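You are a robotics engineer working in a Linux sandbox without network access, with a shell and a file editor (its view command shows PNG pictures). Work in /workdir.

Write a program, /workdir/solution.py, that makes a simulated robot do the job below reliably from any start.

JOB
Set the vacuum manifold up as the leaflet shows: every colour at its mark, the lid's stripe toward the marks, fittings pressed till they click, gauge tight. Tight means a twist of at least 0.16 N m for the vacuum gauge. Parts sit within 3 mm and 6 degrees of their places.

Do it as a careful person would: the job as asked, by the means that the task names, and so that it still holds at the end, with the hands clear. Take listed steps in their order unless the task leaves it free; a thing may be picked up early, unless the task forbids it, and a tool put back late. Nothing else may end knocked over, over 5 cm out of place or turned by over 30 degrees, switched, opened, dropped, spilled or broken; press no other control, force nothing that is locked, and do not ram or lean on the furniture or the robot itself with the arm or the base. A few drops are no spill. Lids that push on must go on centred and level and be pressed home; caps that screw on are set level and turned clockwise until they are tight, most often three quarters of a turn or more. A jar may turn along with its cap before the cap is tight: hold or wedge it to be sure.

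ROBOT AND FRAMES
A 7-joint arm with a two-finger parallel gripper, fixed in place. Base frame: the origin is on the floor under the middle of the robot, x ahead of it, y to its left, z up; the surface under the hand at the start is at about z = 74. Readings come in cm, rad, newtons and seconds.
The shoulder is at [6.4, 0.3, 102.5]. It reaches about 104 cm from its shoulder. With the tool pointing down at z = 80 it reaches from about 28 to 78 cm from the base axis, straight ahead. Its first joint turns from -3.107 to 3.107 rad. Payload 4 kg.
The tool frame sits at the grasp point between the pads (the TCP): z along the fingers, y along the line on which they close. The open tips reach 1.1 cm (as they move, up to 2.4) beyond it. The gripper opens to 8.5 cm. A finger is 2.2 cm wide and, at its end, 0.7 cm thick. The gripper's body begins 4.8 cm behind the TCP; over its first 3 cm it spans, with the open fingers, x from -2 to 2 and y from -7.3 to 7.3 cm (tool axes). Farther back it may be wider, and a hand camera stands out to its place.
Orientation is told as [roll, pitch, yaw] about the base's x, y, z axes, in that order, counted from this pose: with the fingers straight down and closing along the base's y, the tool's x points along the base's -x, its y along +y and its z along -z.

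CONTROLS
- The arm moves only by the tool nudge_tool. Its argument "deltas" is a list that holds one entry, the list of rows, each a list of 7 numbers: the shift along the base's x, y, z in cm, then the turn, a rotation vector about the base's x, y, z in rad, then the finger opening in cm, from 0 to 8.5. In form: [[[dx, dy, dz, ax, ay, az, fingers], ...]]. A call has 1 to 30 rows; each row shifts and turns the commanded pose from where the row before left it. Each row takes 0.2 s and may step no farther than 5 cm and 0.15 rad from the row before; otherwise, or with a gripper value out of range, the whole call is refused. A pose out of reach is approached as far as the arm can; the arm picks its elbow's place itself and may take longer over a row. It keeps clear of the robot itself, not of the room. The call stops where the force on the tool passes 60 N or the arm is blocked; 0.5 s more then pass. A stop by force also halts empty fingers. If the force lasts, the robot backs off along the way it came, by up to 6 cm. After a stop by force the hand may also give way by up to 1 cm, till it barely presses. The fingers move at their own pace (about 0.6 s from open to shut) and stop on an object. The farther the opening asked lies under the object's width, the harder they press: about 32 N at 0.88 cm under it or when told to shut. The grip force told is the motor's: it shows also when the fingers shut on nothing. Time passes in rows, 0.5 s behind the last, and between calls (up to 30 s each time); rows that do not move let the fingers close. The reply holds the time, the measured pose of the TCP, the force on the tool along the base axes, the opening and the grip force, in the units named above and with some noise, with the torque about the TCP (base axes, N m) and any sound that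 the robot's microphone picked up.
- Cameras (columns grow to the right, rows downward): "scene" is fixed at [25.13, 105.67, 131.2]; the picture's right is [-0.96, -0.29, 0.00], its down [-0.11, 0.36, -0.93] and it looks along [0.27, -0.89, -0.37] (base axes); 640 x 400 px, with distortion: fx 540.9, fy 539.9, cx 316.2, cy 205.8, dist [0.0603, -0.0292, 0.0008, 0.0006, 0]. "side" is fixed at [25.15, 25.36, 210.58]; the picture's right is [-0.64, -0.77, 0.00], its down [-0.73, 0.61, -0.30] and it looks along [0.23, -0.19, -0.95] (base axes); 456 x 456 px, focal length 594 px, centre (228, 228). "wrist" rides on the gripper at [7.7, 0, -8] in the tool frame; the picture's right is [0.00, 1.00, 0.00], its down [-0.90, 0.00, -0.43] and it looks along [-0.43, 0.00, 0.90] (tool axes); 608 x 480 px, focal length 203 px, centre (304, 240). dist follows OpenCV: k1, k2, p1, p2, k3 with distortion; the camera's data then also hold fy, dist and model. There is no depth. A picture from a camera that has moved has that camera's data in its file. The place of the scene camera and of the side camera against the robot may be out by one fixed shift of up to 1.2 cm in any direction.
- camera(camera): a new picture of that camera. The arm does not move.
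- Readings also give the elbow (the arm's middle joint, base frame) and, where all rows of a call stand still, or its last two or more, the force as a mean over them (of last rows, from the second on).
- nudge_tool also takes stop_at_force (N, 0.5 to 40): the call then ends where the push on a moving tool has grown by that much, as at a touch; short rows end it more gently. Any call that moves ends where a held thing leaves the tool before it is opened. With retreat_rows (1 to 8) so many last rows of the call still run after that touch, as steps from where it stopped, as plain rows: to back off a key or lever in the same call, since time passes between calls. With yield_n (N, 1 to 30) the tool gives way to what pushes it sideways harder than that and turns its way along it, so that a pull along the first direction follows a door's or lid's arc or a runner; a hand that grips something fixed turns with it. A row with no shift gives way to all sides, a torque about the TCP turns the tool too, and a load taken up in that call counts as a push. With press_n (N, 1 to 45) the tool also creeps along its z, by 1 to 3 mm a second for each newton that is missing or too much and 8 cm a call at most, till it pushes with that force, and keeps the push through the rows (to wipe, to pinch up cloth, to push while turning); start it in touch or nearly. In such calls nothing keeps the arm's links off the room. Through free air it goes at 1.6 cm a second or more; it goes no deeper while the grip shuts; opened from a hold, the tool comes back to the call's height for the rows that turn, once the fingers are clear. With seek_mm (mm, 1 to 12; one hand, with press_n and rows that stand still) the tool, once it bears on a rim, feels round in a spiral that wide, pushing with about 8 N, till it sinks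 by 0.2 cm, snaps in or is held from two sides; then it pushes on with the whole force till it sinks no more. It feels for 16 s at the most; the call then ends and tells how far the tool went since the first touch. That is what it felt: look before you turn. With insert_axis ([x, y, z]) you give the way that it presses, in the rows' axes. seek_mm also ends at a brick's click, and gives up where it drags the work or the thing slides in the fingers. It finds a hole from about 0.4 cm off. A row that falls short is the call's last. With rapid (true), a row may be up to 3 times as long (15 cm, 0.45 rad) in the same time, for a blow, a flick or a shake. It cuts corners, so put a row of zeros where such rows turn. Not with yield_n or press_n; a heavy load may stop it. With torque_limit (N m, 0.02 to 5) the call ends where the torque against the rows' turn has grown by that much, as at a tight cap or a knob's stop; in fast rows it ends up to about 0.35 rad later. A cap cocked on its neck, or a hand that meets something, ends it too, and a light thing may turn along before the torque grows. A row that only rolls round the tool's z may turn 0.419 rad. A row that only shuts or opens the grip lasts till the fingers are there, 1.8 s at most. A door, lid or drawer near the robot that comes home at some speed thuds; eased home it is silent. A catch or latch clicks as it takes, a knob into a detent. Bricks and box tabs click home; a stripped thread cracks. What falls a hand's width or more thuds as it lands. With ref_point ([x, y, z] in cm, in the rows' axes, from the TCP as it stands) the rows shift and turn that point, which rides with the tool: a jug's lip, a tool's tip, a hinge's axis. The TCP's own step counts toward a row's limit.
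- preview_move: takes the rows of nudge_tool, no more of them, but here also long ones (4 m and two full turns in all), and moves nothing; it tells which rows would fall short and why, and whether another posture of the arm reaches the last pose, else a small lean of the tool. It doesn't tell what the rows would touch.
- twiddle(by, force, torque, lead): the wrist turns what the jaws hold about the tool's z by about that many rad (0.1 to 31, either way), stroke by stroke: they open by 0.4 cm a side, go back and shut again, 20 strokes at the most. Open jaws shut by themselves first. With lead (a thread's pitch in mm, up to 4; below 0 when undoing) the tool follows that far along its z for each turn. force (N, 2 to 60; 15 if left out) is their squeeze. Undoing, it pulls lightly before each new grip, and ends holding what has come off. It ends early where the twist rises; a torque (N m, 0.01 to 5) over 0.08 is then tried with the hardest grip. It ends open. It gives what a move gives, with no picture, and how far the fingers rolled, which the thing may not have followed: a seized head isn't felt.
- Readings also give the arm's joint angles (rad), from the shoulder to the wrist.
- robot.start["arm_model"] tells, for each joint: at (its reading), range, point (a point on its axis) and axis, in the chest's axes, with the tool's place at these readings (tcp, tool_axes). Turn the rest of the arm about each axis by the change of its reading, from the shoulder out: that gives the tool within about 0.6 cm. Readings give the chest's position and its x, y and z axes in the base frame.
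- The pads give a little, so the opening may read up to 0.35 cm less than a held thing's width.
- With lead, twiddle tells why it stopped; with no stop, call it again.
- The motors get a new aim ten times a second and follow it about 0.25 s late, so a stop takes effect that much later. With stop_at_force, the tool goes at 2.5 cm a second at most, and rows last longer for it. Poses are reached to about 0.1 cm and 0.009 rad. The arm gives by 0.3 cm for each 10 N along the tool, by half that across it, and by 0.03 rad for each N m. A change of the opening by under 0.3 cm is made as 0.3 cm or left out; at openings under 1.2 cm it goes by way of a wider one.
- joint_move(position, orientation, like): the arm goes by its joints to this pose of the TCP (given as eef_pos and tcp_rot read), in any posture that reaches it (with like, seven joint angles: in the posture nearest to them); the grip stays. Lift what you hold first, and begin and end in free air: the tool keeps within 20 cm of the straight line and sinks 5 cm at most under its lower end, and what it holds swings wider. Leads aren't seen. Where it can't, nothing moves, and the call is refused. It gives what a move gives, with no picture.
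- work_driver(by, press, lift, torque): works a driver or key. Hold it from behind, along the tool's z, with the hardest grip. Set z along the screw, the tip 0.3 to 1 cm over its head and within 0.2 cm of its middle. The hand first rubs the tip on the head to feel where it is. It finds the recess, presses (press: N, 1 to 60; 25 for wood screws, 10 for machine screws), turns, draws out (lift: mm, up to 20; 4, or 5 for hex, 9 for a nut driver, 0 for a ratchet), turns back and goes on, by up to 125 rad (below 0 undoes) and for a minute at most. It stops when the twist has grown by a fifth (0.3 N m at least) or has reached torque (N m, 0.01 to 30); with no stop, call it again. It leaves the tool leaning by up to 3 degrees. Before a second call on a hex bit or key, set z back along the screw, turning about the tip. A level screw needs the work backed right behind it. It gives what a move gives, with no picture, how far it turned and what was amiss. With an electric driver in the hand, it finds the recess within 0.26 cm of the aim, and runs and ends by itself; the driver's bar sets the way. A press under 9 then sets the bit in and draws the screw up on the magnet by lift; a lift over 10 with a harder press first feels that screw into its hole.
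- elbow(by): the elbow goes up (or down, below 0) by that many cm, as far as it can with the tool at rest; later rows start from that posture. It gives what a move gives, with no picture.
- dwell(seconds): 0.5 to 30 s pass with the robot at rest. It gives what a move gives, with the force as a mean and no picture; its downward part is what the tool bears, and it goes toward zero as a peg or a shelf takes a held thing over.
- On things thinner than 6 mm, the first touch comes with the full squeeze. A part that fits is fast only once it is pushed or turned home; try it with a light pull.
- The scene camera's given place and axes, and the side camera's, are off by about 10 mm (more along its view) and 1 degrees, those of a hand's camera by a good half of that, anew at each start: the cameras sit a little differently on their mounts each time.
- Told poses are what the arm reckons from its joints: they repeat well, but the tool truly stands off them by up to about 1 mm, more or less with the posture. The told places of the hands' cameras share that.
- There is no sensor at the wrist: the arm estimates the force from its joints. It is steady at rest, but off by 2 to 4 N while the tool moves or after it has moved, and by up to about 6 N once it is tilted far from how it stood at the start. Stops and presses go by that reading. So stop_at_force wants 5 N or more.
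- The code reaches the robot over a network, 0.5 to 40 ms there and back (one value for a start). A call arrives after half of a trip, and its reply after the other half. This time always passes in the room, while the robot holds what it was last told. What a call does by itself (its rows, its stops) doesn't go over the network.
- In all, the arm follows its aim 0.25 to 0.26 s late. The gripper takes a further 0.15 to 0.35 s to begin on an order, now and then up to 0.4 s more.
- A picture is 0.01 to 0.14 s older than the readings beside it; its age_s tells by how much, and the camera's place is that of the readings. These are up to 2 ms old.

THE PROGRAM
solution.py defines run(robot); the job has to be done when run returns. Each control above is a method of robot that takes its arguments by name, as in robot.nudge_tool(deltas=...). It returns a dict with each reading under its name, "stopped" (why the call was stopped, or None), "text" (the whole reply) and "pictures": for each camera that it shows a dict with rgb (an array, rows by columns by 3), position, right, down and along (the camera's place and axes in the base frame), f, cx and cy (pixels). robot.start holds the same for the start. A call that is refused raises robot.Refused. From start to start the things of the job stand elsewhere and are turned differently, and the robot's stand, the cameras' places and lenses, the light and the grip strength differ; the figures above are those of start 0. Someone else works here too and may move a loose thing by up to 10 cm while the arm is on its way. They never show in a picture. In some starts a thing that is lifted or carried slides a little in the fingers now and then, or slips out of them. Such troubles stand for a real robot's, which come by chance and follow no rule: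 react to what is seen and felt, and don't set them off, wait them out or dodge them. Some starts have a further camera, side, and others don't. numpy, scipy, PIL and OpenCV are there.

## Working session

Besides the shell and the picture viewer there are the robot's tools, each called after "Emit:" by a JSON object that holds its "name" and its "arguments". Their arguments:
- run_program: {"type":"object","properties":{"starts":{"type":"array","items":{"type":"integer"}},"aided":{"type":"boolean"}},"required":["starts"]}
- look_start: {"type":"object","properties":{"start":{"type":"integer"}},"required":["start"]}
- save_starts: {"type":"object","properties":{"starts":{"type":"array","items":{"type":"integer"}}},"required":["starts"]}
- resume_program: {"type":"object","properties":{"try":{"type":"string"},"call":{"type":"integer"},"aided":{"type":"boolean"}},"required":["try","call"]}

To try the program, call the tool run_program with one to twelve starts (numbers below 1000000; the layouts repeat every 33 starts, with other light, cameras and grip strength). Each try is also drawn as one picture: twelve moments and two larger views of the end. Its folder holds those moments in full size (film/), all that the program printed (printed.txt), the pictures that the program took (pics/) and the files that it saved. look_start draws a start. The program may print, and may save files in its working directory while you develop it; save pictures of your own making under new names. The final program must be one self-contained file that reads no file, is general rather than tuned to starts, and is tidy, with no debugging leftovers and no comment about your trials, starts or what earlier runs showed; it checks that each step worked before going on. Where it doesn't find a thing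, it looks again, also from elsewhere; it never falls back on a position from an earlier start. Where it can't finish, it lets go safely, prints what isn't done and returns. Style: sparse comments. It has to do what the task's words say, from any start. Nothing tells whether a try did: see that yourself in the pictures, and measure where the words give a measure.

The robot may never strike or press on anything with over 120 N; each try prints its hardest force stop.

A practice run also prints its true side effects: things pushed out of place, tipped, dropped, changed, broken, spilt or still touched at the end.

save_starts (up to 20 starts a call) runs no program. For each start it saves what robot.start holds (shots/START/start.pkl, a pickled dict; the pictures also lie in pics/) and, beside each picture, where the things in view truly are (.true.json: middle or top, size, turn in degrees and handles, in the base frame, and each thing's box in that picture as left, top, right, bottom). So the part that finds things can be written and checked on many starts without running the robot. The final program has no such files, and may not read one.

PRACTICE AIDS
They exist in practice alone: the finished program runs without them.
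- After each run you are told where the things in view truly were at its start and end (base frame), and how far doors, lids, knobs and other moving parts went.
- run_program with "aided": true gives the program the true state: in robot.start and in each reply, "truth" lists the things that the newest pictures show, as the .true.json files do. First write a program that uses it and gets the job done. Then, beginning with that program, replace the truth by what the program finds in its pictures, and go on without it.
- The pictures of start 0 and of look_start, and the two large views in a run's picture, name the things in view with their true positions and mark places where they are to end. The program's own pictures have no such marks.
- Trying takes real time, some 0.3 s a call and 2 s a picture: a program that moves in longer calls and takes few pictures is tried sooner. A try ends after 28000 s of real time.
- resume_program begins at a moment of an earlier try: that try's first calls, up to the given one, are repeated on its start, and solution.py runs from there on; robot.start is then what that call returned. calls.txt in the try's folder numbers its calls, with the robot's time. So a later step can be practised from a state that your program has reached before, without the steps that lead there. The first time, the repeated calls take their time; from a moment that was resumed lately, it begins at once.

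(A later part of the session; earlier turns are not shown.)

```bash
cd /workdir; cat src/g_job.py
```

```text
# ---------------------------------------------------------------- the job

HOME = Pose((50, 0, 103), aimed(0, 0.25, 0))
TRIES = 6
FORK = 0.6  # the fingers' opening for pushing


class Setback(Exception):
    """A step went wrong and has to be begun again."""


class Hand:
    """Looking, taking and carrying."""

    def __init__(self, robot):
        self.robot, self.arm, self.lens, self.scene = robot, Arm(robot), Lens(), Scene()
        self.held, self.hold, self.grip, self.width, self.lifted, self.slid = None, None, None, 0.0, 0.0, None
        self.troubles = (Setback, robot.Refused, ValueError)
        self.rounds, self.doubted, self.idle, self.failed = 0, np.zeros(3), np.zeros(3), []

    def look(self):
        view = View(self.robot.camera(camera="wrist")["pictures"]["wrist"], self.arm.opening, self.lens)
        self.lens.offsets.append(view.tool.twist_to(self.arm.pose))
        view.tool = view.tool.moved(np.median(self.lens.offsets, 0))
        return view

    def clearance(self, *openings, thing=None, hold=None):
        """A function that tells how far the hand, and a thing held in it, keep from everything else."""
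        obstacles = self.scene.obstacles(thing)
        load = hold(thing.hull()) if hold else None
        return lambda pose: min([obstacles.hand_gap(pose, o) for o in openings] + ([obstacles.gap(pose(load))] if hold else []))

    def move(self, *poses, **options):
        if not self.arm.move(*poses, **options):
            raise Setback(self.arm.stopped)

    def set_fingers(self, opening):
        """Opens or closes the empty fingers, after rising till they have room for it."""
        arm = self.arm
        if abs(opening - arm.opening) > 0.15:
            gap = self.clearance(*np.linspace(arm.opening, opening, 4))
            self.rise(arm.aim.p[2] + next((h for h in range(12) if gap(arm.aim + h * Z) > 0.7), 12))
            arm.stay(1, grip=opening)

    def go(self, goal, easy=False):
        """Moves to a pose by a clear way, if there is one."""
        gap = self.clearance(self.arm.opening, thing=self.held, hold=self.hold)
        if reachable(goal) and gap(goal) > 0.9:
            for way, q in plans(self.arm.q, self.arm.aim, goal, gap):
                if not easy or abs(q[4]) < 1.5 and abs(q[2]) < 0.9:
                    self.move(*way)
                    return True
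        return False

    def rise(self, height=100.0):
        for shift in (Z * (height - self.arm.aim.p[2]), Z * 0.6 * (height - self.arm.aim.p[2]) - 5 * X, 4 * Z, Z):
            if self.arm.aim.p[2] < height and track(self.arm.q, [self.arm.aim + shift]) is not None:
                self.move(self.arm.aim + shift)

    def rest(self):
        """Takes up the posture from which the table is reached best."""
        self.rise()
        high = HOME + 4 * Z
        self.go(Pose(high.p, self.arm.aim.R)) or self.go(high)
        q = postures(high, np.zeros(1))[0]
        if not self.arm.jump(high, q[np.abs(q[:, 4]).argmin()]):
            raise Setback("no way to the rest pose")
        self.arm.stay(2, grip=OPEN)

    def peer(self, points, eyes, costs):
        """Takes a picture of the points from the cheapest camera place that can be reached."""
        if not self.held:
            self.set_fingers(OPEN)
        outward = heading(points.mean(0) - SHOULDER)
        turns = np.array([self.arm.aim.R] + [aimed(outward + deg(spin), deg(lean), outward) for lean in (0, 15, 30, 45) for spin in range(-150, 151, 30)])
        rays = np.einsum("rji,epj->erpi", turns @ self.lens.mount.R, points[None] - eyes[:, None])
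        u, v = np.moveaxis(rays[..., :2] / np.maximum(rays[..., 2:], 0.1), -1, 0)
        hidden = (np.abs(u) > 1.3) | (v < -1.05) | (v > 0.12)
        for solid in self.held.opaque(self.hold) if self.held else ():
            hidden |= solid.hides(self.lens.mount(rays), self.lens.mount.p)
        places = eyes[:, None] - turns @ self.lens.mount.p
        reach = np.linalg.norm(places - HAND * turns[:, :, 2] - SHOULDER, axis=2)
        cost = np.add.outer(costs, [0.25 * np.linalg.norm(rotvec(R @ self.arm.aim.R.T)) + 0.4 * (1 + R[2, 2]) for R in turns])
        cost += 4 * hidden.mean(2) + 0.3 * np.hypot(u.mean(2), v.mean(2) + 0.35) + 99 * (np.abs(reach - 49) > 22)
        for _ in range(2):
            gap = self.clearance(self.width, thing=self.held, hold=self.hold) if self.held else self.clearance(OPEN, 5.0, 1.0)
            tries = 0
            for e, r in zip(*np.unravel_index(np.argsort(cost, None)[:400], cost.shape)):
                pose = Pose(places[e, r], turns[r])
                if tries < 12 and cost[e, r] < 90 and gap(pose) > 1.0:
                    tries += 1
                    if self.go(pose, easy=not self.held):
                        return self.look()
            if not self.held:
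                self.rest()
        raise Setback("no place to look from")

    def look_at(self, thing, others=()):
        """A close picture of a thing, from another side than the other views."""
        points = thing.pose(thing.hull())
        points = points[::len(points) // 24 + 1]
        standing = bool(thing.keys) and thing.upright
        winged = thing in self.scene.stopcocks and thing.seat.holds(thing, thing.pose)
        distance, tilt = (9.5, 22) if winged else (12.5, 32 if standing else 18) if thing.keys else (19, 22)
        blockers = [b for b in self.scene.blockers(thing) if b.distance(thing.centre) < 14]
        eyes, costs = [], []
        for slope, azimuth in product((10, 20, 30, 42), range(0, 360, 30)):
            ray = level(deg(azimuth)) * np.sin(deg(slope)) + Z * np.cos(deg(slope))
            hidden = np.any([b.hides(points, thing.centre + ray * distance) for b in blockers] + [np.zeros(len(points))], 0).mean()
            apart = min([np.linalg.norm(np.cross(ray, unit(v.eye.p - thing.centre))) for v in others], default=1)
            behind = winged * (1 - np.cos(deg(azimuth) - thing.pose.yaw))
            for stretch in (1, 1.25, 1.6):
                eyes.append(thing.centre + ray * distance * stretch)
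                costs.append(3 * hidden + abs(slope - tilt) / 40 + 1.5 * (stretch - 1) + 4 * max(0, 0.6 - apart) + behind)
        return self.peer(points, np.array(eyes), np.array(costs))

    def look_down(self, point, height, size):
        """A picture of a square of the table, from about above it."""
        shifts = lattice([-8, -4, 0], [-3, 0, 3], [0, 3, 7]).reshape(-1, 3)
        return self.peer(point + corners((-size, -size, 0), (size, size, 0)), point + height * Z + shifts, np.linalg.norm(shifts, axis=1) / 6)

    def area(self, centre=None, size=0):
        if centre is not None:
            return centre[0] - size, centre[0] + size, centre[1] - size, centre[1] + size
        x, y, _ = self.scene.tank.pose.p
        return x - 32, x + 30, y - 62, y + 62

    def scan(self):
        """Pictures of the whole working area; each round takes them from other places."""
        x, y, _ = self.scene.tank.pose.p + 5 * level(2.4 * self.rounds) * (self.rounds > 0)
        self.rounds += 1
        return [self.look_down(np.array((x + dx, y + dy, TABLE)), 29, 12) for dx, dy in ((-6, 40), (-4, 19), (-12, 0), (-4, -22), (0, -44))]

    def scan_tray(self):
        tray = self.scene.parts_tray.pose
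        side = 1 if self.rounds % 2 else -1
        spots = [(-4, 6 * side), (4, -6 * side), (4, 6 * side), (12, 7 * side), (12, -5 * side)] + [(20, 6), (20, -6), (9, 14), (9, -14)] * (self.rounds > 1)
        return [self.look_down(tray((x, y, 1)), 19.5, 7) for x, y in spots] if tray else []

    def survey(self):
        scene = self.scene
        self.look_first()
        marks = scene.tank.pose((0, MARK_Y, MARK_Z))
        views = self.views
        scene.ground = Ground(views)
        scene.search([scene.leaflet], views, self.area())
        for spin, lean, toward, back in ((110, 5, 0, (7, 0, 14.5)), (60, 30, 90, (4, 0, 16.5)), (-60, 30, -90, (4, 0, 16.5)), (-120, 10, 0, (7, 0, 14.5))):
            R = aimed(deg(spin), deg(lean), deg(toward))
            if self.go(Pose(marks - R @ back, R)):
                views.append(self.look())
        scene.tank.pose = calibrate(self.lens, scene.tank.pose, views)
        near = list(views)
        views += self.scan()
        scene.ground = Ground(views)
        scene.search([t for t in scene.things[1:] if not t.keys or t in scene.tubes], views, self.area())
        R = aimed(0, deg(5), 0)
        if any(self.go(Pose(marks - R @ (8, 0, height), R)) for height in range(5, 14)):
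            views.append(self.look())
            scene.tank.pose = calibrate(self.lens, scene.tank.pose, near + views[-1:])
        views += self.scan_tray()
        scene.search(scene.things[1:], views, self.area(), keen=0.08)

    def look_first(self):
        View(self.robot.start["pictures"]["wrist"], self.arm.opening, self.lens)
        self.rest()
        self.views = []
        for shift in ((0, 0, 0), (4, -14, -2), (4, 14, -2), (-6, 0, 3)):
            if self.go(HOME + shift):
                self.views.append(self.look())
                self.scene.tank.pose = find_tank(self.views)
                if self.scene.tank.pose:
                    return
        raise Setback("the tank is not to be seen")

    def confirm(self, thing, views):
        """Fits a thing and its neighbours to new views; looks round it for those that are not where they were."""
        scene, centre = self.scene, thing.centre
        lost = []
        for other in sorted((t for t in scene.things[2:] if t.pose and (t is thing or not t.done)), key=lambda t: bool(t.keys)):
            if other is thing or other.keys and np.linalg.norm(other.centre - centre) < 8 or not other.keys and other.solids(other.pose)[0].distance(centre) < 6:
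                result = scene.refit(other, views, (8, 5, 3, 2, 1.5))
                if other is thing and merit(result) < thing.least + 0.15:
                    result = max(result, scene.refit(thing, views, (16, 12, 8, 5, 3, 2, 1.5)), key=merit)
                log("  refit", other.name, "%.2f %d" % (result.score, result.count), result.pose(other.pivot) - other.centre)  #DBG
                seated = other is thing and thing.keys and thing.seat.holds(thing, result.pose)
                if merit(result) > other.least + (-0.05 if seated else 0.08) and (other is thing or result.count > 120):
                    other.pose, other.merit = result.pose, merit(result)
                elif other is thing or result.count > 200 and merit(result) < other.least - 0.1:
                    lost.append(other)
        unknown = [t for t in scene.things[2:] if t.keys and (not t.pose or t in lost or thing in lost and t.colour == thing.colour and not t.done
                                                              and np.linalg.norm(t.centre - centre) < 8)]
        wanted = [t for t in lost if not t.keys] + unknown
        missing = scene.search(wanted, views, self.area(centre, 12)) if wanted else []
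        log("  searched", [t.name for t in wanted], "missing", [t.name for t in missing]) if wanted else 0  #DBG
        if thing in missing:
            thing.last, thing.pose = thing.pose, None
        return bool(thing.pose) and np.linalg.norm(thing.centre - centre) < 2

    def hunt(self, thing):
        """Looks for a missing thing round where it was, then on the whole table, then in the tray."""
        scene, views = self.scene, []
        if thing.last:
            spot = np.r_[thing.last(thing.pivot)[:2], max(TABLE, thing.last.p[2] - 3)]
            views = [self.look_down(spot + 7 * level(self.rounds + k * 2 * PI / 3), 20, 7) for k in range(3)]
            scene.search([t for t in scene.things[2:] if not t.pose], views, self.area(spot, 14), keen=0.1)
        for scan in (self.scan, self.scan_tray)[:1 + bool(thing.keys)]:
            if not thing.pose:
                views += scan()
                self.follow_tank(views)
                scene.search([t for t in scene.things[2:] if not t.pose or not t.done], views, self.area(), keen=0.07 if scan == self.scan else 0.14)

    def find(self, thing):
        """Makes sure where a thing is now. Gives the close views that show it."""
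        for _ in range(4):
            if not thing.pose:
                self.hunt(thing)
            if thing.pose:
                views = [self.look_at(thing)]
                views.append(self.look_at(thing, views))
                if self.confirm(thing, views):
                    return views
        raise Setback("not found")

    def follow_tank(self, views):
        """Sees whether the tank has been moved, and if so takes its new place. Tells whether the views show it."""
        scene = self.scene
        result = fit_flat(MARKS, scene.tank.pose, views, reaches=(8, 5, 3, 2), blockers=scene.blockers(scene.tank, self.held) + self.load())
        pose = result.pose if merit(result) > 0.35 else find_tank(views)
        log("  tank %.2f" % merit(result), pose and pose.p - scene.tank.pose.p)  #DBG
        if pose and np.abs(pose.twist_to(scene.tank.pose) * (1, 1, 1, 0, 0, 10)).max() > 0.4:
            scene.place(scene.tank, pose)
        return bool(pose)

    def load(self):
        return self.held.opaque(self.arm.pose * self.hold) if self.held else []

    def check_tank(self):
        """Looks at the marks, to be sure where the tank stands."""
        tank = self.scene.tank
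        for height in (19, 27, 33):
            eyes = lattice([-6, 0, 6], [-8, -11, -14], [height, height + 3]).reshape(-1, 3)
            if self.follow_tank([self.peer(tank.pose([mark.centre for mark in MARKS]), tank.pose(eyes), np.abs(eyes[:, 1]) / 20)]):
                return
        raise Setback("the tank is not to be seen")

    def takes(self, thing, grips, without=()):
        """The grips that are clear and in reach, each with its opening, the best first."""
        obstacles, out = self.scene.obstacles(thing, *without), []
        for grip in grips:
            tool = thing.pose * grip.pose
            if 26 < np.linalg.norm(wrist(tool)) < 72.0:
                options = []
                for slack in (0.35, 0.7, 1.1, 1.8):
                    opening = min(grip.width + slack, OPEN)
                    gap = min(obstacles.hand_gap(tool, opening, 0.8), obstacles.hand_gap(tool, grip.width, 0.8) if slack < 0.4 else 1)
                    if gap < 0.18 or min(obstacles.hand_gap(tool + h * Z, opening, 0.2) for h in (0.7, 1.5, 2.5, 3.5)) < 0.18:
                        break
                    options.append((grip.cost + 3 * max(0, 0.32 - gap) + 1.2 * max(0, 0.9 - slack) + 0.1 * abs(slack - 1.1), opening))
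                if options:
                    out.append((*min(options), grip))
        return [(grip, opening) for _, opening, grip in sorted(out, key=lambda o: o[0])]

    def puts(self, thing, grip, width, target, least=0.1):
        """The tool poses that set a gripped thing at the target and can let go there, the best first."""
        obstacles, out = self.scene.obstacles(thing), []
        for pose in target.poses:
            tool = pose * grip
            q = [postures(end, np.zeros(1))[0] for end in (tool, tool + target.above * Z)]
            if len(q[0]) and len(q[1]) and tool.R[2, 2] < 0.05:
                gaps = [min(obstacles.hand_gap(tool + h * Z, width, 1.0), obstacles.hand_gap(tool + h * Z, width + 0.4, 1.0) + 0.15) for h in {0, target.spare}]
                ease = min(room(q[0]).max(), room(q[1]).max(), 0.5)
                if max(gaps) > least and ease > 0.1:
                    out.append((-5 * min(*gaps, 0.6) - 2 * ease + 0.3 * (1 - tool.R[:2, 2] @ unit(tool.p - SHOULDER)[:2]), tool))
        return [tool for _, tool in sorted(out, key=lambda o: o[0])]

    def lift_height(self, thing, tool, gap):
        return next((h for h in np.arange(3.0, 14) if gap(tool + h * Z) > 0.9), 14.0)

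    def shunned(self, tool, more=()):
        """Whether a tool pose is much like one that has been tried in vain."""
        return any(np.linalg.norm(tool.p - other.p) < 0.6 and np.linalg.norm(rotvec(tool.R @ other.R.T)) < 0.1 for other in [*self.failed, *more])

    def choose(self, thing, grips, target, tries=24):
        """A grip, its opening and the way to it, such that the thing can then be carried to the target."""
        seen = []
        for grip, opening in self.takes(thing, grips):
            tool = thing.pose * grip.pose
            ends = not self.shunned(tool, seen) and reachable(tool) and self.puts(thing, grip.pose, grip.width, target)
            if not ends:
                continue
            seen.append(tool)
            if len(seen) > tries:
                break
            laden = self.clearance(grip.width, thing=thing, hold=grip.pose.inv())
            lifted = tool + self.lift_height(thing, tool, laden) * Z
            for way, q in plans(self.arm.q, self.arm.aim, tool + 3.5 * Z, self.clearance(opening), [tool, lifted]):
                for end in ends[:8]:
                    if any(plans(q, lifted, end + target.above * Z, laden, [end])):
                        log("  grip", "cost %.2f" % grip.cost, "open %.2f" % opening, "lean %.0f" % np.degrees(between(tool.R[:, 2], -Z)), grip.pose.p, "axis", grip.pose.R[2], "tried", len(seen))  #DBG
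                        return grip, opening, way
        return None

    def reach(self, thing, views, grip, opening, way):
        """Sets the open fingers round a thing, after a last look at it."""
        arm, before = self.arm, thing.pose
        self.set_fingers(opening)
        self.move(*way)
        arm.stay(2)
        view = self.look()
        alone, result = (self.scene.refit(thing, v) for v in ([view], views + [view, view]))
        aside = np.linalg.norm(np.cross(alone.pose(thing.pivot) - thing.centre, unit(thing.centre - view.eye.p)))
        log("  last look %.2f %d aside %.2f, all %.2f" % (alone.edges, alone.count, aside, result.score), result.pose(thing.pivot) - thing.centre)  #DBG
        if alone.count < 30 or alone.edges > (0.22 if thing.keys else 0.6 * thing.least) and aside < 0.6:
            thing.pose = result.pose
        elif np.linalg.norm(self.doubted - thing.centre) > 0.4:
            self.doubted = thing.centre
            raise Setback("it has been moved")
        change = align(before.R[:, 2], thing.pose.R[:, 2]) if thing.keys else thing.pose.R @ before.R.T
        tool = Pose(thing.centre, change) * Pose(-before(thing.pivot)) * before * grip.pose
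        tool += max(0, 0.25 - self.scene.obstacles(thing).hand_gap(tool, grip.width, 0.5)) * Z
        self.failed.append(before * grip.pose)
        self.move(arm.exact(tool + 3 * Z), step=1.2)
        if self.scene.obstacles().hand_gap(tool + 1.2 * Z, opening) > 0.3:
            self.move(arm.exact(tool + 1.2 * Z), step=1.2)
        arm.move(arm.exact(tool), step=0.3, stop_at_force=9)
        log("  at grip", arm.pose.p - tool.p, arm.force, arm.stopped)  #DBG
        if arm.pose.p[2] > tool.p[2] + 0.25:
            raise Setback("the fingers met something")

    def take(self, thing, views, grip, opening, way):
        self.reach(thing, views, grip, opening, way)
        self.shut(thing, grip)
        self.lift()

    def shut(self, thing, grip):
        """Closes the fingers on a thing, which thereby lines up with the pads."""
        arm = self.arm
        arm.clicked = False
        arm.stay(1, grip=0)
        log("  shut %.2f of %.2f" % (arm.opening, grip.width), arm.reply["gripper_force"], arm.force, arm.stopped)  #DBG
        if arm.opening < 0.2 or abs(arm.opening - grip.width + 0.1) > 0.4 and not grip.rough:
            raise Setback("the grip is not right")
        self.failed.pop()
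        self.held, self.grip, self.width = thing, grip, arm.opening + 0.1 if grip.rough else grip.width
        self.hold = hold = arm.pose.inv() * thing.pose
        if grip.rough:
            return
        pinch = hold.inv()((0, 0, finger_tip(grip.width) - 0.7))
        if thing.keys:
            pinch, change = Z * pinch[2], align(hold.R[:, 2], hold.R[:, 2] * (1, 0, 1))
        else:
            k = np.abs(hold.R[1]).argmax()
            pinch[k], change = 0, align(hold.R[:, k], Y * np.sign(hold.R[1, k]))
        self.hold = Pose(hold(pinch) * (1, 0, 1), change) * Pose(-hold(pinch)) * hold

    def holding(self):
        return bool(self.held) and self.arm.opening > max(0.15, 0.15 if self.grip.rough else self.width - 0.5)

    def check_grip(self):
        if not self.holding():
            raise Setback("it has slipped out")

    def check_hold(self, view):
        """Refines where the held thing sits in the fingers; it may have slid."""
        self.check_grip()
        thing, own = self.held, copy(view)
        own.tool = Pose()
        pinch, hold = Z * (finger_tip(self.width) - 0.7), self.hold
        sight = unit((pinch - self.lens.mount.p) * (1, 0, 1))
        axes = np.c_[np.cross(Y, sight), Y, sight]

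        def place(x):
            return Pose(pinch + axes @ x[:3], turn(x[3:6])) * Pose(-pinch) * hold * flat((0, 0, 0), x[6])

        spin = thing.spin if thing.keys else 1e-4
        rock = 0.04 if thing in self.scene.columns and hold.R[2, 2] < -0.98 else 0.012
        firm = fit(thing.model, place, [0.08, 0.1, 0.04, rock, rock, 0.01, spin], [own], (5, 3, 2, 1.5))
        slid = fit(thing.model, place, [0.4, 0.1, 0.25, rock + 0.01, 0.12, 0.02, spin], [own], (14, 9, 6, 4, 2.5, 1.5))
        log("  hold firm %.2f %d" % (firm.score, firm.count), firm.x, "slid %.2f" % slid.score, slid.x)  #DBG
        self.hold = (slid if slid.score > 1.15 * firm.score + 0.03 + 0.2 * abs(slid.x[2] * bool(thing.keys)) else firm).pose

    def lift(self):
        """Lifts the held thing clear, and sees that it still sits well in the fingers."""
        arm, before = self.arm, self.hold
        self.lifted = self.lift_height(self.held, arm.aim, self.clearance(self.width, thing=self.held, hold=self.hold))
        self.idle = arm.force
        self.move(arm.aim + 1 * Z, step=0.4, stop_at_force=9)
        self.move(arm.aim + (self.lifted - 1) * Z, step=2)
        if self.grip.rough:
            self.width = arm.opening + 0.1
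            return self.check_grip()
        self.check_hold(self.look())
        pinch = Z * (finger_tip(self.width) - 0.7)
        slide = np.linalg.norm(self.hold(before.inv()(pinch)) - pinch)
        if slide > max(0.3, self.grip.contact - 0.7) and self.slid is not self.held:
            self.slid = self.held
            raise Setback("it slides in the fingers")

    def carry(self, target):
        """Brings the held thing over the target."""
        arm, thing = self.arm, self.held
        gap = self.clearance(self.width, thing=thing, hold=self.hold)
        for end in self.puts(thing, self.hold.inv(), self.width, target, -0.2):
            for way, _ in plans(arm.q, arm.aim, end + target.above * Z, gap, [end]):
                self.move(*way, step=3, swing=0.12)
                return end
        raise Setback("no way to carry it")

    def let_go(self):
        """Opens the fingers as far as there is room, and draws them back."""
        arm, thing = self.arm, self.held
        thing.pose, self.held, self.hold = arm.pose * self.hold, None, None
        others = self.scene.obstacles(thing)
        opening = max([self.width + 0.3] + [o for o in self.width + np.array([0.5, 0.7, 1.0, 1.4]) if o <= OPEN and others.hand_gap(arm.pose, o) > 0.3])
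        arm.stay(1, grip=opening)
        arm.stay(2)
        gap = self.clearance(opening)
        steps = [[arm.aim + d * h for h in np.arange(0.7, 12, 0.7)] for d in (Z, -arm.aim.R[:, 2], unit(Z - arm.aim.R[:, 2]))]
        steps = [s[:next((k for k in range(3, len(s)) if gap(s[k]) > 1.3), len(s)) + 1] for s in steps]
        way = max(steps, key=lambda s: min(gap(pose) for pose in s) - 9 * (track(arm.q, s[-1:]) is None))
        self.move(way[1], step=0.5)
        self.move(way[-1], step=1.5)
        arm.aim = arm.pose
```

```bash
cd /workdir; head -c 29000 src/h_steps.py
```

```text
class Job(Hand):
    """The leaflet's steps."""

    def sight(self, seat, view):
        """Refines the place of a seat's parent from a picture taken just over it. Tells whether it is still about there."""
        scene, there = self.scene, True
        chain = [t for t in (scene.parts_tray, scene.tank, scene.rack, scene.lid) if seat.parent.rides_on(t)]
        for thing in chain:
            riders = [t for t in scene.things if t.keys and t.rides_on(thing)] * (thing is scene.lid)
            model = thing.dressed(riders) if thing is scene.lid else thing.model
            blockers = scene.blockers(thing, self.held, scene.tank, *riders) + self.load()
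            result = fit_flat(model, thing.pose, [view], shift=0.15, rise=0.06, spin=0.01, reaches=(6, 4, 2.5, 1.5), blockers=blockers)
            if result.count > 40 and result.score < 1.3 * thing.sure:
                wider = fit_flat(model, thing.pose, [view], shift=0.6, spin=0.04, reaches=(16, 10, 6, 4, 2.5, 1.5), blockers=blockers)
                result = wider if wider.score > 1.3 * result.score else result
            log("  sight", thing.name, "%.2f %d" % (result.score, result.count), result.x[[0, 1, 2, 5]] * (1, 1, 1, 57.3) if result.count else 0)  #DBG
            if result.count > 40:
                there = result.score > thing.sure
                if there and (thing is chain[-1] or np.hypot(*result.x[:2]) > 0.25):
                    scene.place(thing, result.pose + -result.x[2] * Z)
        return there

    def hover(self, seat, gap):
        """Sets the held thing upright just over its seat, by pictures of both."""
        arm = self.arm
        for _ in range(3):
            view = self.look()
            self.check_hold(view)
            if not self.sight(seat, view):
                self.rise(arm.aim.p[2] + 3)
                self.check_tank()
                self.carry(seat.target())
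                view = self.look()
                if not self.sight(seat, view):
                    raise Setback("its place is not to be seen")
            now = arm.pose * self.hold
            if len(seat.yaws) < 3:
                want = min(seat.target().poses, key=lambda pose: abs(wrap(pose.yaw - now.yaw)))
            else:
                want = Pose(seat.pose.p, align(now.R[:, 2], Z) @ now.R)
            want += (seat.depth + gap) * Z
            error = now.twist_to(want)
            log("  hover error", error)  #DBG
            self.move(arm.exact(want * self.hold.inv()), step=0.5, swing=0.05, stop_at_force=12)
            if np.linalg.norm(error[:2]) < 0.2 and np.linalg.norm(error[3:]) < 0.04:
                break
        self.move(arm.exact(want * self.hold.inv()), step=0.5)

    def offset(self, seat):
        """The held thing's distance beside its seat, and its height over it."""
        off = (self.arm.pose * self.hold).p - seat.pose.p
        return np.hypot(*off[:2]), off[2]

    def where(self, seat):  #DBG
        now = self.arm.pose * self.hold  #DBG
        return "%s tilt %s F %s" % ((now.p - seat.pose.p) @ seat.pose.R, (now.R[:2, 2] * 57.3).round(1), self.arm.force)  #DBG

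    def push(self, force, rows=2, **options):
        """Presses straight down, giving way to the side load that the last press built up."""
        arm = self.arm
        aside = 0.015 * (arm.force - self.idle) * (1, 1, 0) * (arm.force[2] - self.idle[2] > 6)
        if arm.send([arm.aim + aside] * rows, press_n=float(force), insert_axis=[0, 0, -1], **options):
            arm.aim = arm.pose + -(arm.force - self.idle) * (0.015, 0.015, 0.06)
        log("  push", force, options, {k: v for k, v in arm.reply.items() if k not in KNOWN})  #DBG

    def probe(self, seat):
        """Taps round the expected place of a narrow hole till the held thing's tip drops in. Tells whether it has."""
        arm, over, rim = self.arm, self.arm.pose + (self.arm.pose * self.hold).twist_to(seat.pose)[:3] * (1, 1, 0), 0.0
        spots = lattice(*[np.arange(-0.4, 0.41, 0.04)] * 2, [0]).reshape(-1, 3)
        sight = unit((arm.pose(self.lens.mount.p) - seat.pose.p) * (1, 1, 0))
        chance = np.exp(-(spots @ sight) ** 2 / 0.07 - (spots @ np.cross(Z, sight)) ** 2 / 0.025) * (np.linalg.norm(spots, axis=1) < 0.42)
        caught = np.linalg.norm(spots[:, None] - spots, axis=2) < 0.11
        for tap in range(14):
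            if tap:
                goal = over + spots[(caught @ chance).argmax()]
                self.move(arm.aim + 0.4 * Z, arm.exact(goal), step=0.4)
                self.move(arm.exact(goal))
            arm.move(arm.aim + -(self.offset(seat)[1] + 0.45) * Z, step=0.12, stop_at_force=5)
            log("  tap", self.where(seat), bool(arm.stopped))  #DBG
            if self.offset(seat)[1] < max(rim, LUER) - 0.42:
                return self.offset(seat)[1] > -0.33
            rim = self.offset(seat)[1] if tap == 0 else min(rim, self.offset(seat)[1])
            touch = ((arm.pose * self.hold).p - seat.pose.p) * (1, 1, 0)
            chance *= 1 - 0.9 * np.exp(-(np.linalg.norm(spots - touch, axis=1) / 0.11) ** 4)
        return False

    def lower(self, seat, attempt):
        """Lowers the held thing into a wide opening, and feels for it if it bears on the rim. Tells whether it is in."""
        arm, deep = self.arm, seat.depth > 2
        arm.move(arm.aim + -(0.45 + min(seat.depth + 0.05, 1.6)) * Z, step=0.2 if deep else 0.15, stop_at_force=6)
        log("  lowered", self.where(seat), bool(arm.stopped))  #DBG
        if self.offset(seat)[1] > seat.depth - 0.35 or deep and arm.stopped:
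            self.push(6, seek_mm=(2 if self.held.keys else 3) + 0.5 * attempt)
            log("  sought", self.where(seat))  #DBG
        aside, height = self.offset(seat)
        if height > max(seat.depth - 0.35, 0.2) or aside > (0.9 if seat.parent is self.scene.parts_tray else 0.45):
            return False
        if deep and height > 0.3:
            arm.move(arm.aim + -(height - 0.4) * Z, step=0.4, stop_at_force=8)
            arm.move(arm.aim + -(self.offset(seat)[1] + 0.3) * Z, step=0.15, stop_at_force=6)
            log("  down", self.where(seat), bool(arm.stopped))  #DBG
        return self.offset(seat)[1] < max(0.6, seat.spare + 0.1)

    def insert(self, seat):
        arm, narrow = self.arm, seat.depth == LUER
        for attempt in range(2 if narrow else 4):
            self.hover(seat, 0.45)
            self.idle = arm.force
            log("  over", self.where(seat))  #DBG
            if self.probe(seat) if narrow else self.lower(seat, attempt):
                return
            self.move(arm.aim + (seat.depth + 0.8 - self.offset(seat)[1]) * Z, step=0.4)
        raise Setback("it does not go in")

    def bring(self, thing, views, seat):
        """Sets a thing into a seat, if there is a grip for that. A plug or column held from above is pressed home at once."""
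        scene = self.scene
        choice = self.choose(thing, thing.grips(), seat.target())
        if not choice:
            return False
        self.take(thing, views, *choice)
        if thing is scene.lid:
            self.check_tank()
        self.carry(seat.target())
        self.insert(seat)
        if thing is scene.lid:
            self.press(seat, (12,))
        fast = seat.depth == LUER and (self.press(seat) if thing not in scene.stopcocks and self.hold.R[2, 2] < -0.95 else self.arm.clicked)
        self.let_go()
        if fast:
            self.settle(thing)
        return True

    def holes(self, thing, shunned=None):
        """Free holes of the tray in which a column can stand, the roomiest first."""
        tray = self.scene.parts_tray
        loose = self.scene.obstacles(thing, tray)
        seats = [Seat(tray, (x, y, 1.4), top - 1.4, spare=1.3) for x, _, top in BARS[1:] for y in BAR_HOLES if tray.pose]
        loose.floor, space = -99, {seat: 0.0 for seat in seats}
        for seat in seats:
            space[seat] = loose.gap(seat.pose(np.outer(np.arange(seat.depth, 8), Z)), 5)
            if shunned:
                space[seat] *= min(1, np.linalg.norm(seat.pose.p - shunned.centre) / 16) ** 2
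        return sorted((s for s in seats if space[s] > 1.6), key=lambda s: 0.02 * np.linalg.norm(s.pose.p[:2]) - space[s])[:3]

    def goals(self, thing):
        """Where a thing goes next: a lying column is first stood up in the tray, to be taken from above."""
        return self.holes(thing) if thing in self.scene.columns and not thing.upright else [thing.seat]

    def rests(self, thing):
        """Poses in which a thing can lie on a bare part of the table, well in reach."""
        scene = self.scene
        obstacles = scene.obstacles(thing)
        size = max(thing.length / 2, 2) if thing.keys else 10
        spots = scene.ground.bare[(scene.ground.bare[:, :2] % 2 == 0).all(1)]
        spots = spots[np.abs(np.linalg.norm(spots[:, :2], axis=1) - 52) < 16]
        space = np.array([min(obstacles.solids and min(s.distance(p + 0.5 * Z) for s in obstacles.solids), scene.ground.margin(p) - 1, size + 5) for p in spots])
        poses = []
        for spot in spots[np.argsort(-space + 0.03 * np.linalg.norm(spots - thing.centre, axis=1))[:1 if thing.keys else 12]]:
            for yaw in deg(np.arange(0, 360, 15)):
                if thing.keys:
                    side = heading(thing.pose.R[2]) if not thing.upright else 0
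                    pose = Pose(spot + (thing.radius + 0.1) * Z, turn(Z * yaw) @ turn(-Y * PI / 2) @ turn(-Z * side)) * Pose(-np.array(thing.pivot))
                else:
                    pose = flat(spot, yaw)
                points = pose(thing.hull())
                if Obstacles(obstacles.solids, 0).gap(points) > 1.2 and scene.ground.margin(points).min() > 1:
                    poses.append(pose)
        return poses

    def shift(self, thing, views):
        """Lays a thing where it can be taken well, if there is a grip for that."""
        before, poses = thing.pose, []
        for pose in self.rests(thing) if self.takes(thing, thing.spare_grips()) else ():
            thing.pose = pose
            goals = [seat.target() for seat in self.goals(thing)[:1] if seat.ready]
            for grip, _ in self.takes(thing, sorted(thing.grips(), key=lambda g: g.cost)[:24])[:4]:
                if reachable(pose * grip.pose) and all(self.puts(thing, grip.pose, grip.width, goal) for goal in goals):
                    poses.append(pose)
                    break
        thing.pose = before
        choice = self.choose(thing, thing.spare_grips(), Target(poses))
        if not choice:
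            return False
        self.take(thing, views, *choice)
        self.set_down(self.carry(Target(poses)))
        return True

    def set_down(self, end):
        arm = self.arm
        self.check_grip()
        self.idle = arm.force
        if arm.move(arm.exact(end + 1 * Z), step=0.5, stop_at_force=7):
            arm.move(arm.exact(end + -0.1 * Z), step=0.2, stop_at_force=6)
        if arm.pose.p[2] > end.p[2] + 0.6:
            self.push(6, seek_mm=3)
            arm.move(Pose(np.r_[arm.pose.p[:2], end.p[2]], arm.aim.R), step=0.3, stop_at_force=6)
        self.let_go()

    def reach_from_above(self, thing, views):
        """Sets the open fingers round a seated thing along its axis; at a stopcock, with the camera over the wing."""
        facing = thing.pose.yaw if thing in self.scene.stopcocks else heading(thing.centre - SHOULDER)
        for grip, opening in sorted(self.takes(thing, thing.top_grips()), key=lambda o: abs(wrap((thing.pose * o[0].pose).yaw - facing))):
            tool = thing.pose * grip.pose
            for way, _ in plans(self.arm.q, self.arm.aim, tool + 3.5 * Z, self.clearance(opening), [tool]):
                self.reach(thing, views, grip, opening, way)
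                return grip
        raise Setback("no grip from above")

    def tighten(self):
        """Screws the held gauge in. Tells whether it has become tight."""
        arm = self.arm
        for _ in range(6):
            arm.read(self.robot.twiddle(by=12.0, force=15, torque=0.22, lead=1.0))
            log("  twiddle", arm.pose.p, arm.stopped, arm.reply["fingers rolled"])  #DBG
            if "torque asked" in arm.reply["text"]:
                return True
        return False

    def press(self, seat, forces=(15, 24, 30, 36, 44)):
        """Presses the held thing ever harder till it clicks, then eases off. Tells whether it clicked."""
        start = self.offset(seat)[1]
        for force in forces:
            if not self.arm.clicked and self.offset(seat)[1] > start - 0.9:
                self.push(force, 7)
                log("  pressed", force, self.where(seat))  #DBG
        self.push(max(self.idle[2], 0) + 3, 8)
        log("  eased", self.where(seat))  #DBG
        return self.arm.clicked

    def wing_error(self, pose):
        """The turn that would make a stopcock's wing point toward the marks."""
        return wrap(self.scene.tank.pose.yaw - PI / 2 - pose.yaw)

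    def rolls(self, *angles):
        """Tool poses for turning the hand about its plumb line by one angle after another, if the wrist can do that."""
        aim, totals = self.arm.aim, np.cumsum((0,) + angles)
        poses = [Pose(aim.p, turn(Z * a) @ aim.R) for a, b in zip(totals, totals[1:]) for a in np.linspace(a, b, 4)[1:]]
        return poses if track(self.arm.q, poses) is not None else None

    def see_wing(self, thing):
        """Takes a stopcock's pose from a picture of it between the open fingers, and centres these on it. Tells how far the wing is from the camera's side."""
        arm, view = self.arm, self.look()
        place = np.r_[thing.pose.p[:2], thing.seat.pose.p[2]]
        blockers = in_the_way(self.scene.blockers(thing), [view], thing.centre, 2)
        fits = [fit_flat(thing.model, flat(place, arm.pose.yaw + a), [view], shift=0.15, rise=0.04, spin=0.3, reaches=(8, 5, 3, 2, 1.5, 1.5), spacing=1, blockers=blockers)
                for a in np.arange(0, 6.2, PI / 8)]
        best = max(fits, key=lambda f: f.count * (f.score - 0.25))
        log("  wing %.1f (was %.1f) score %.2f %d" % (np.degrees(best.pose.yaw), np.degrees(thing.pose.yaw), best.score, best.count), best.pose.p - arm.pose.p)  #DBG
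        thing.pose = best.pose
        axis = arm.pose(Z * (finger_tip(thing.width) - 0.4))
        self.move(arm.exact(arm.pose + np.clip(thing.pose.p - axis, -0.25, 0.25) * (1, 1, 0)), step=0.3)
        return wrap(thing.pose.yaw - arm.pose.yaw)

    def turn_wing(self, thing, grip):
        """Finds the wing of the stopcock between the open fingers, grips it and turns the wing toward the marks."""
        for _ in range(3):
            aside = self.see_wing(thing)
            if abs(aside) < 0.42:
                break
            self.move(*next(filter(None, (self.rolls(aside - a * np.sign(aside)) for a in (0, 0.3, 2 * PI))), [self.arm.aim]))
        else:
            raise Setback("its wing is not to be seen")
        error = self.wing_error(thing.pose)
        first = next((a for a in sorted(np.arange(-3, 3.1, 0.25), key=abs) if self.rolls(a, error + 0.1 * np.sign(error))), 0)
        if first:
            self.move(*self.rolls(first))
        self.shut(thing, grip)
        for _ in range(2):
            error = self.wing_error(self.arm.pose * self.hold)
            log("  turn %.1f" % np.degrees(error), first)  #DBG
            if abs(error) > 0.01:
                self.move(*self.rolls(error) or [self.arm.aim])
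        if abs(self.wing_error(self.arm.pose * self.hold)) > 0.03:
            raise Setback("its wing cannot be turned")

    def fasten(self, thing, views):
        """Takes a seated thing from above, and screws it tight or turns it right and presses it home."""
        grip = self.reach_from_above(thing, views)
        if thing in self.scene.stopcocks:
            self.turn_wing(thing, grip)
        else:
            self.shut(thing, grip)
        self.idle = self.arm.force
        fast = self.tighten() if thing is self.scene.gauge else self.press(thing.seat)
        self.let_go()
        if not fast:
            raise Setback("it does not go home")
        self.settle(thing)

    def settle(self, thing):
        """Notes that a thing is in its place for good."""
        if thing is self.scene.rack and np.cos(thing.pose.yaw - self.scene.tank.pose.yaw) < 0:
            thing.pose = thing.pose * flat((0, 0, 0), PI)
        if thing.seat.depth == LUER:
            thing.pose = flat(thing.seat.pose.p - 0.05 * Z, thing.pose.yaw)
        thing.done = True

    def advance(self, thing):
        """Looks at a thing and does what it needs next."""
        scene, seat = self.scene, thing.seat
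        views = self.find(thing)
        log("  at", thing.pose.p, thing.pose.R[:, 2], "yaw %.1f" % np.degrees(thing.pose.yaw), "merit %.2f" % thing.merit, "seat", seat.pose.p)  #DBG
        if not seat.holds(thing, thing.pose):
            if not (any(self.bring(thing, views, goal) for goal in self.goals(thing)) or self.shift(thing, views) or self.make_room(thing)):
                raise Setback("no grip")
        elif thing.keys and thing not in scene.tubes:
            self.fasten(thing, views)
        else:
            self.settle(thing)

    def hindrances(self, thing):
        """The fewest loose things that stand in the way of taking a thing."""
        loose = [t for t in self.scene.things if t.keys and t.pose and not t.done and t is not thing]
        alone = {t: Obstacles(t.solids(t.pose), -99) for t in loose if np.linalg.norm(t.centre - thing.centre) < 18}
        options = []
        for grip, _ in self.takes(thing, thing.spare_grips(), loose):
            tools = [thing.pose * grip.pose + h * Z for h in (0, 1.5, 3.5)]
            if reachable(tools[0]):
                options.append([t for t in alone if min(alone[t].hand_gap(tool, min(grip.width + 0.4, OPEN), 0.3) for tool in tools) < 0.25])
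        options.sort(key=len)
        return list(dict.fromkeys(t for option in options for t in option))

    def slide(self, thing, way, wanted):
        """How far a thing has to slide one way, with what lies before it, till a wanted one can be gripped; and the poses of them all then."""
        scene = self.scene
        lying, fixed = scene.lying, scene.obstacles(*scene.lying)
        poses = {t: t.pose for t in lying}
        moving, allowed = [thing], {t: min(0, fixed.gap(t.body + 0.2 * Z)) - 0.25 for t in lying}
        try:
            for distance in np.arange(1.0, 18):
                for t in moving:
                    t.pose += way
                    if fixed.gap(t.body + 0.2 * Z) < allowed[t] or scene.ground.margin(t.body).min() < 3:
                        return None
                    moving += [u for u in lying if u not in moving and Obstacles(t.solids(t.pose), -99).gap(u.body) < 0.5]
                for t in set(moving) & set(wanted):
                    others = scene.obstacles(t)
                    if any(others.hand_gap(t.pose * g.pose + 0.4 * Z, g.width + 1) > 0.4 and reachable(t.pose * g.pose) for g in wanted[t]):
                        return distance + 0.7, {t: t.pose for t in moving}
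        finally:
            for t in lying:
                t.pose = poses[t]

    def strokes(self, thing, way, distance):
        """Straight strokes of the fingertips that push a thing one way, each with its cost."""
        scene, middle = self.scene, thing.body.mean(0)
        fixed, everything, alone = scene.obstacles(*scene.lying), scene.obstacles(), Obstacles(thing.solids(thing.pose), -99)
        for spin, lean, aside, floor in product(range(4), deg([0, 7, 14]), (0, -0.4, 0.4, -0.8, 0.8), (TABLE, TABLE + TRAY_TOP)):
            R = aimed(heading(way) + spin * PI / 2, lean, heading(middle - SHOULDER))
            tool = Pose(middle + aside * np.cross(Z, way) - finger_tip(FORK) * R[:, 2], R)
            tool += (floor + 0.2 - tool(hand_points(FORK)[0])[:, 2].min()) * Z
            back = next((s for s in np.arange(0, 7, 0.3) if alone.hand_gap(tool + -s * way, FORK) > 0.5), 0)
            start, end = tool + -back * way, tool + (distance + 0.6 - back) * way
            if back > 1 and reachable(start) and reachable(end):
                gaps = [everything.hand_gap(start + h * Z, FORK, 0.5) for h in (0, 1.5, 3.5)] + [fixed.hand_gap(pose, FORK, 0.5) for pose in sample([start, end], 1.0)]
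                if min(gaps) > 0.18:
                    yield 0.2 * distance + abs(aside) + 2 * lean + 0.3 * (spin % 2) + 3 * max(0, 0.38 - min(gaps)) + floor - TABLE, start, end

    def shoves(self, things):
        """The pushes that free one of the things, the best first."""
        wanted = {t: sorted(rough_grips(t), key=lambda g: g.cost + (g.width > 4))[:60] for t in things if t in self.scene.lying}
        options = []
        for thing, angle in product(wanted, np.arange(16) * PI / 8 + (self.scene.parts_tray.pose or Pose()).yaw):
            distance, after = self.slide(thing, level(angle), wanted) or (0, None)
            if after:
                options += [(cost + 0.5 * len(after), start, end, after) for cost, start, end in self.strokes(thing, level(angle), distance)]
        return [option[1:] for option in sorted(options, key=lambda o: o[0]) if not self.shunned(option[1])]

    def shove(self, things):
        """Pushes things along with the fingertips to where one of them can be gripped."""
        arm = self.arm
        for start, end, after in self.shoves(things)[:30]:
            for way, _ in plans(arm.q, arm.aim, start + 3.5 * Z, self.clearance(FORK), [start, end, end + 3.5 * Z]):
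                log("  shove", [t.name for t in after], start.p, end.p - start.p)  #DBG
                self.failed.append(start)
                self.set_fingers(FORK)
                self.move(*way)
                self.move(arm.exact(start + 1.2 * Z), step=1.2)
                self.move(arm.exact(start), step=0.3, stop_at_force=8)
                arm.move(arm.exact(end), step=0.5, stop_at_force=10)
                log("  shoved", arm.pose.p - end.p, arm.force, arm.stopped)  #DBG
                self.move(arm.aim + 0.4 * unit(start.p - end.p), step=0.4)
                self.move(arm.aim + 4 * Z, step=1.5)
                for thing, pose in after.items():
                    thing.pose = pose + (arm.pose.p - end.p) * (1, 1, 0)
                return True
        return False

    def make_room(self, thing):
        """Moves a loose thing out of the way of another, or else pushes them to where there is room."""
        queue = self.hindrances(thing)
        log("  hindered by", [t.name for t in queue])  #DBG
        for other in queue:
            standing = other in self.scene.columns and other.upright
            if standing or self.takes(other, other.spare_grips()):
                views = self.find(other)
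                if any(self.bring(other, views, hole) for hole in self.holes(other, thing)) if standing else self.shift(other, views):
                    return True
            queue += [t for t in self.hindrances(other) if t not in queue and t is not thing]
        return self.shove([thing] + queue)

    def easiest(self, things):
        known = sorted((t for t in things if t.pose), key=lambda t: (not t.seat.holds(t, t.pose), not t.upright))
        tests = (lambda t: t.upright or self.takes(t, t.grips()), lambda t: self.takes(t, t.spare_grips()))
        return next((t for test in tests for t in known if test(t)), (known + things)[0])

    def work(self, things):
        """Installs the things of one step, the easiest first. Tells whether all are in."""
        trouble = Counter()
        while True:
            todo = [t for t in things if not t.done and t.seat.ready and trouble[t] < TRIES]
            if not todo:
                return all(t.done for t in things)
            least = min(trouble[t] for t in todo)
            thing = self.easiest([t for t in todo if trouble[t] < least + 1])
            trouble[thing] += 0.2
            try:
                log(thing.name, "trouble %.1f" % trouble[thing])  #DBG
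                self.advance(thing)
                mark(self, thing.name + " True") if thing.done else 0  #DBG
            except self.troubles as setback:
                log("  SETBACK", setback if isinstance(setback, Setback) else traceback.format_exc())  #DBG
                trouble[thing] += 2 if not thing.pose else 1
                self.recover()

    def put_back(self):
        """Returns the held thing to where it was taken, or else sets it down where it is."""
        arm = self.arm
        try:
            home = self.held.pose * self.hold.inv()
            if np.linalg.norm((home.p - arm.pose.p)[:2]) > 1:
                self.rise(arm.aim.p[2] + 3)
                home = self.carry(Target([self.held.pose], self.lifted))
            self.set_down(home)
        except Setback:
            if self.holding():
                lowest = (arm.pose * self.hold)(self.held.hull())[:, 2].min()
                arm.move(arm.pose + (TABLE - lowest) * Z, step=0.4, stop_at_force=6)
                self.let_go()

    def recover(self):
        """Frees the hand after a setback."""
        arm = self.arm
        if self.holding():
            with suppress(*self.troubles):
                self.put_back()
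        if self.held:
            self.held.pose = self.held.last = None
        self.held, self.hold = None, None
        arm.stay(1, grip=max(arm.grip, arm.opening + 0.6))
        with suppress(*self.troubles):
            self.rise(min(arm.pose.p[2] + 7, 100))

    def begin(self):
        """Finds the things. Tells whether that worked."""
        for _ in range(3):
            try:
                self.survey()
                return True
            except self.troubles:
                log("  SETBACK", traceback.format_exc())  #DBG
                self.recover()
        return False

    def end(self):
        with suppress(*self.troubles):
            self.rest()
        left = [thing.name for step in self.scene.steps for thing in step if not thing.done]
        print("Not done: " + ", ".join(left) if left else "The manifold is set up.")
```

```bash
cd /workdir; tail -c +29001 src/h_steps.py; cat src/z_main.py dev/mk.sh dev/z_dbg.py dev/z_run.py dev/sub.py dev/rl.py lg.sh sm.sh
```

```text
def run(robot):
    job = Job(robot)
    if job.begin():
        for things in job.scene.steps:
            if not job.work(things):
                break
    job.end()
#!/bin/bash
# mk.sh UPTO [resume state]
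cd /workdir/dev; R=None; [ -n "$2" ] && R="'$(ls /workdir/runs/$2*/state_$3.pkl)'"
(cat ../src/[a-y]_*.py; echo "UPTO=$1; RESUME=$R"; cat z_dbg.py ${RUN:-z_run.py}) > /workdir/solution.py; python3 -m py_compile /workdir/solution.py
import pickle, time, os, traceback
np.set_printoptions(precision=2, suppress=True, linewidth=250)
_T0 = time.time(); _S = dict(calls=0, clock=0, views=[])
def log(*a):
    with open("log.txt", "a") as f: print("%4d %5.0f" % (_S["calls"], _S["clock"]), *[np.array(x).round(2) if isinstance(x, tuple) else x for x in a], file=f)
class Spy:
    def __init__(s, robot): s.r = robot; s.start = robot.start; s.Refused = robot.Refused
    def __getattr__(s, name):
        def call(**kw):
            _S["calls"] += 1; r = getattr(s.r, name)(**kw); _S["clock"] = r.get("clock", _S["clock"])
            if name == "camera": _S["truth"] = r.get("truth")
            with open("replies.txt", "a") as f: print(_S["calls"], name, {k: v for k, v in kw.items() if k != "deltas"}, len(kw.get("deltas", [[]])[0]), r["text"].replace("\n", " | "), file=f)
            return r
        return call
def state(job):
    P = lambda p: None if p is None else (p.p, p.R)
    g = job.scene.ground
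    return dict(calls=_S["calls"], truth=_S.get("truth"), mount=P(job.lens.mount), table=job.lens.table, things={t.name: (P(t.pose), t.merit, t.done) for t in job.scene.things},
                held=job.held and job.held.name, hold=P(job.hold), opening=job.arm.opening, q=job.arm.q, aim=P(job.arm.aim), rounds=job.rounds,
                offset=np.median(job.lens.offsets, 0))
def restore(job, d, ground=None):
    P = lambda p: None if p is None else Pose(*p)
    job.lens.mount, job.lens.table, job.rounds = P(d["mount"]), d["table"], d["rounds"]
    for t in job.scene.things:
        p, t.merit, t.done = d["things"][t.name]; t.pose = P(p)
    if ground: job.scene.ground = Ground.__new__(Ground); job.scene.ground.__dict__ = ground
    job.arm.aim = P(d["aim"]); job.arm.grip = min(d["opening"], 8.5)
_look = Hand.look
def look(self):
    v = _look(self); _S["views"].append(state(self)); pickle.dump(_S["views"], open("views.pkl", "wb")); log("  look", len(_S["views"]) - 1); return v
Hand.look = look
def mark(job, name):
    if not job.lens.offsets: return
    pickle.dump((state(job), job.scene.ground.__dict__), open("state_%d.pkl" % _S["calls"], "wb")); log("MARK", name, "real %.0f" % (time.time() - _T0))
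def begin(robot, resume=None):
    job = Job(Spy(robot))
    if resume:
        d, g = pickle.load(open(resume, "rb")); restore(job, d, g); _S["calls"] = d["calls"]
    return job

KNOWN={'clock','eef_pos','tcp_rot','force','torque','opening','gripper_force','joint angles','elbow',"joints allow a turn about the tool's z of",'chest position','chest axes','text','pictures','mean force','truth'}
def run(robot):
    job = begin(robot, RESUME)
    try:
        if not RESUME:
            job.begin(); mark(job, "survey")
            log("missing", [t.name for t in job.scene.things if not t.pose])
        for k, things in enumerate(job.scene.steps):
            if str(k + 1) in str(UPTO) and not job.work(things):
                for t in things:
                    if not t.done: mark(job, t.name + " False")
                if k in (1, 3): break
        job.end(); mark(job, "end")
    except Exception:
        log(traceback.format_exc()); print(traceback.format_exc()[-150:])
def sub(f,a,b,n=1):
    f='/workdir/'+f; s=open(f).read(); assert s.count(a)>=1,(f,a); open(f,'w').write(s.replace(a,b) if n==0 else s.replace(a,b,n))
def between_(f,a,b,new):
    f='/workdir/'+f; s=open(f).read(); i=s.index(a); j=s.index(b,i) if b else len(s); open(f,'w').write(s[:i]+new+s[j:])
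A,B,C,D,E,F,G,H=['src/'+n+'.py' for n in 'a_head b_const c_vision d_models e_arm f_find g_job h_steps'.split()]
from lib import *
import json
exec(compile(open('/workdir/dev/z_dbg.py').read().split('_look =')[0].replace('def log(','def _log('),'dbg','exec'),globals())
np.set_printoptions(precision=2,suppress=True,linewidth=200)
def log(*a): print(*a)
import lib
class Run:
    """offline access to a run: r.job(k) restores the state at view k; r.view(k)"""
    def __init__(s,name):
        s.d=glob.glob(f'/workdir/runs/{name}')[0]; s.S=pickle.load(open(s.d+'/views.pkl','rb'))
        s.files=sorted(glob.glob(s.d+'/pics/*_wrist.png'),key=lambda f:int(os.path.basename(f).split('_')[0]))[-len(s.S):]
        st=sorted(glob.glob(s.d+'/state_*.pkl')); s.ground=pickle.load(open(st[0],'rb'))[1] if st else None
        s.lens=Lens(); s.lens.mount=Pose(*s.S[-1]['mount']); s.lens.table=s.S[-1]['table']
    def view(s,k):
        j=json.load(open(s.files[k][:-4]+'.json')); j['rgb']=cv2.imread(s.files[k])[:,:,::-1]
        v=View(j,s.S[k]['opening'],s.lens); v.tool=v.tool.moved(s.S[k].get('offset',np.zeros(6))); return v
    def job(s,k=-1,st=None):
        d=s.S[k] if st is None else pickle.load(open(s.d+f'/state_{st}.pkl','rb'))[0]
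        j=Job.__new__(Job); j.lens=Lens(); j.held=j.hold=None; j.failed=[]; j.scene=Scene(); j.arm=Arm.__new__(Arm); restore(j,d,s.ground)
        j.arm.q=d['q']; j.arm.opening=d['opening']; j.arm.pose=j.arm.aim
        j.held=next((t for t in j.scene.things if t.name==d['held']),None); j.hold=d['hold'] and Pose(*d['hold']); j.width=d['opening']
        return j
    def draw(s,k,centre=None,half=(130,100),zoom=2,st=None):
        v=s.view(k); j=s.job(k if st is None else st); it=[(t.model,v.tool*j.hold if t is j.held else t.pose) for t in j.scene.things if t.pose and t.model]
        if isinstance(centre,str): t=[t for t in j.scene.things if t.name==centre][0]; centre=v.tool(j.hold(t.pivot)) if t is j.held else t.centre
        if centre is None: centre=v.tool((0,0,2))
        im=draw(v,it,centre,half,zoom); cv2.putText(im,str(k),(4,18),0,0.6,(0,0,255),2); return im
def T(j,name): return [t for t in j.scene.things if t.name==name][0]
if __name__=='__main__':
    # rl.py RUN cols zoom half centre|- views...
    r=Run(sys.argv[1]); z=float(sys.argv[3]); h=int(sys.argv[4]); c=None if sys.argv[5]=='-' else sys.argv[5]
    mont([r.draw(int(k.split(':')[0]),c,(h,int(h*.8)),z,int(k.split(':')[1]) if ':' in k else None) for k in sys.argv[6:]],int(sys.argv[2]),'/workdir/v/a.png')
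#!/bin/bash
# lg.sh RUN [from] [n]
grep -v "  look" /workdir/runs/$1/log.txt | tail -n +${2:-1} | head -${3:-60} | cut -c1-${4:-200}
#!/bin/bash
# sm.sh RUNPREFIX : one line per start
for d in $(ls -d /workdir/runs/$1* | sort -V); do echo "$(basename $d): $(grep -h 'MARK\|SETBACK\|missing \[.*\]$\|HEARD\|Error' $d/log.txt | grep -v searched | cut -c12- | sed -E 's/MARK (.*) True real [0-9]+/+\1/; s/MARK (.*) False real [0-9]+/FAIL(\1)/; s/MARK survey real/S/; s/  SETBACK /!/; s/; the commanded.*//; s/stopped in row [0-9]+: //; s/  HEARD /~/; s/(red|yellow|green|blue|purple) (t|s|c)(ube|topcock|olumn)/\1\U\2/g; s/ellow|reen|lue|urple//g' | uniq -c | sed -E 's/^ *1 //; s/^ *([0-9]+) /\1x/' | tr '\n' ' ') [$(grep MARK $d/log.txt | tail -1 | awk '{print $NF}')s]"; done
```

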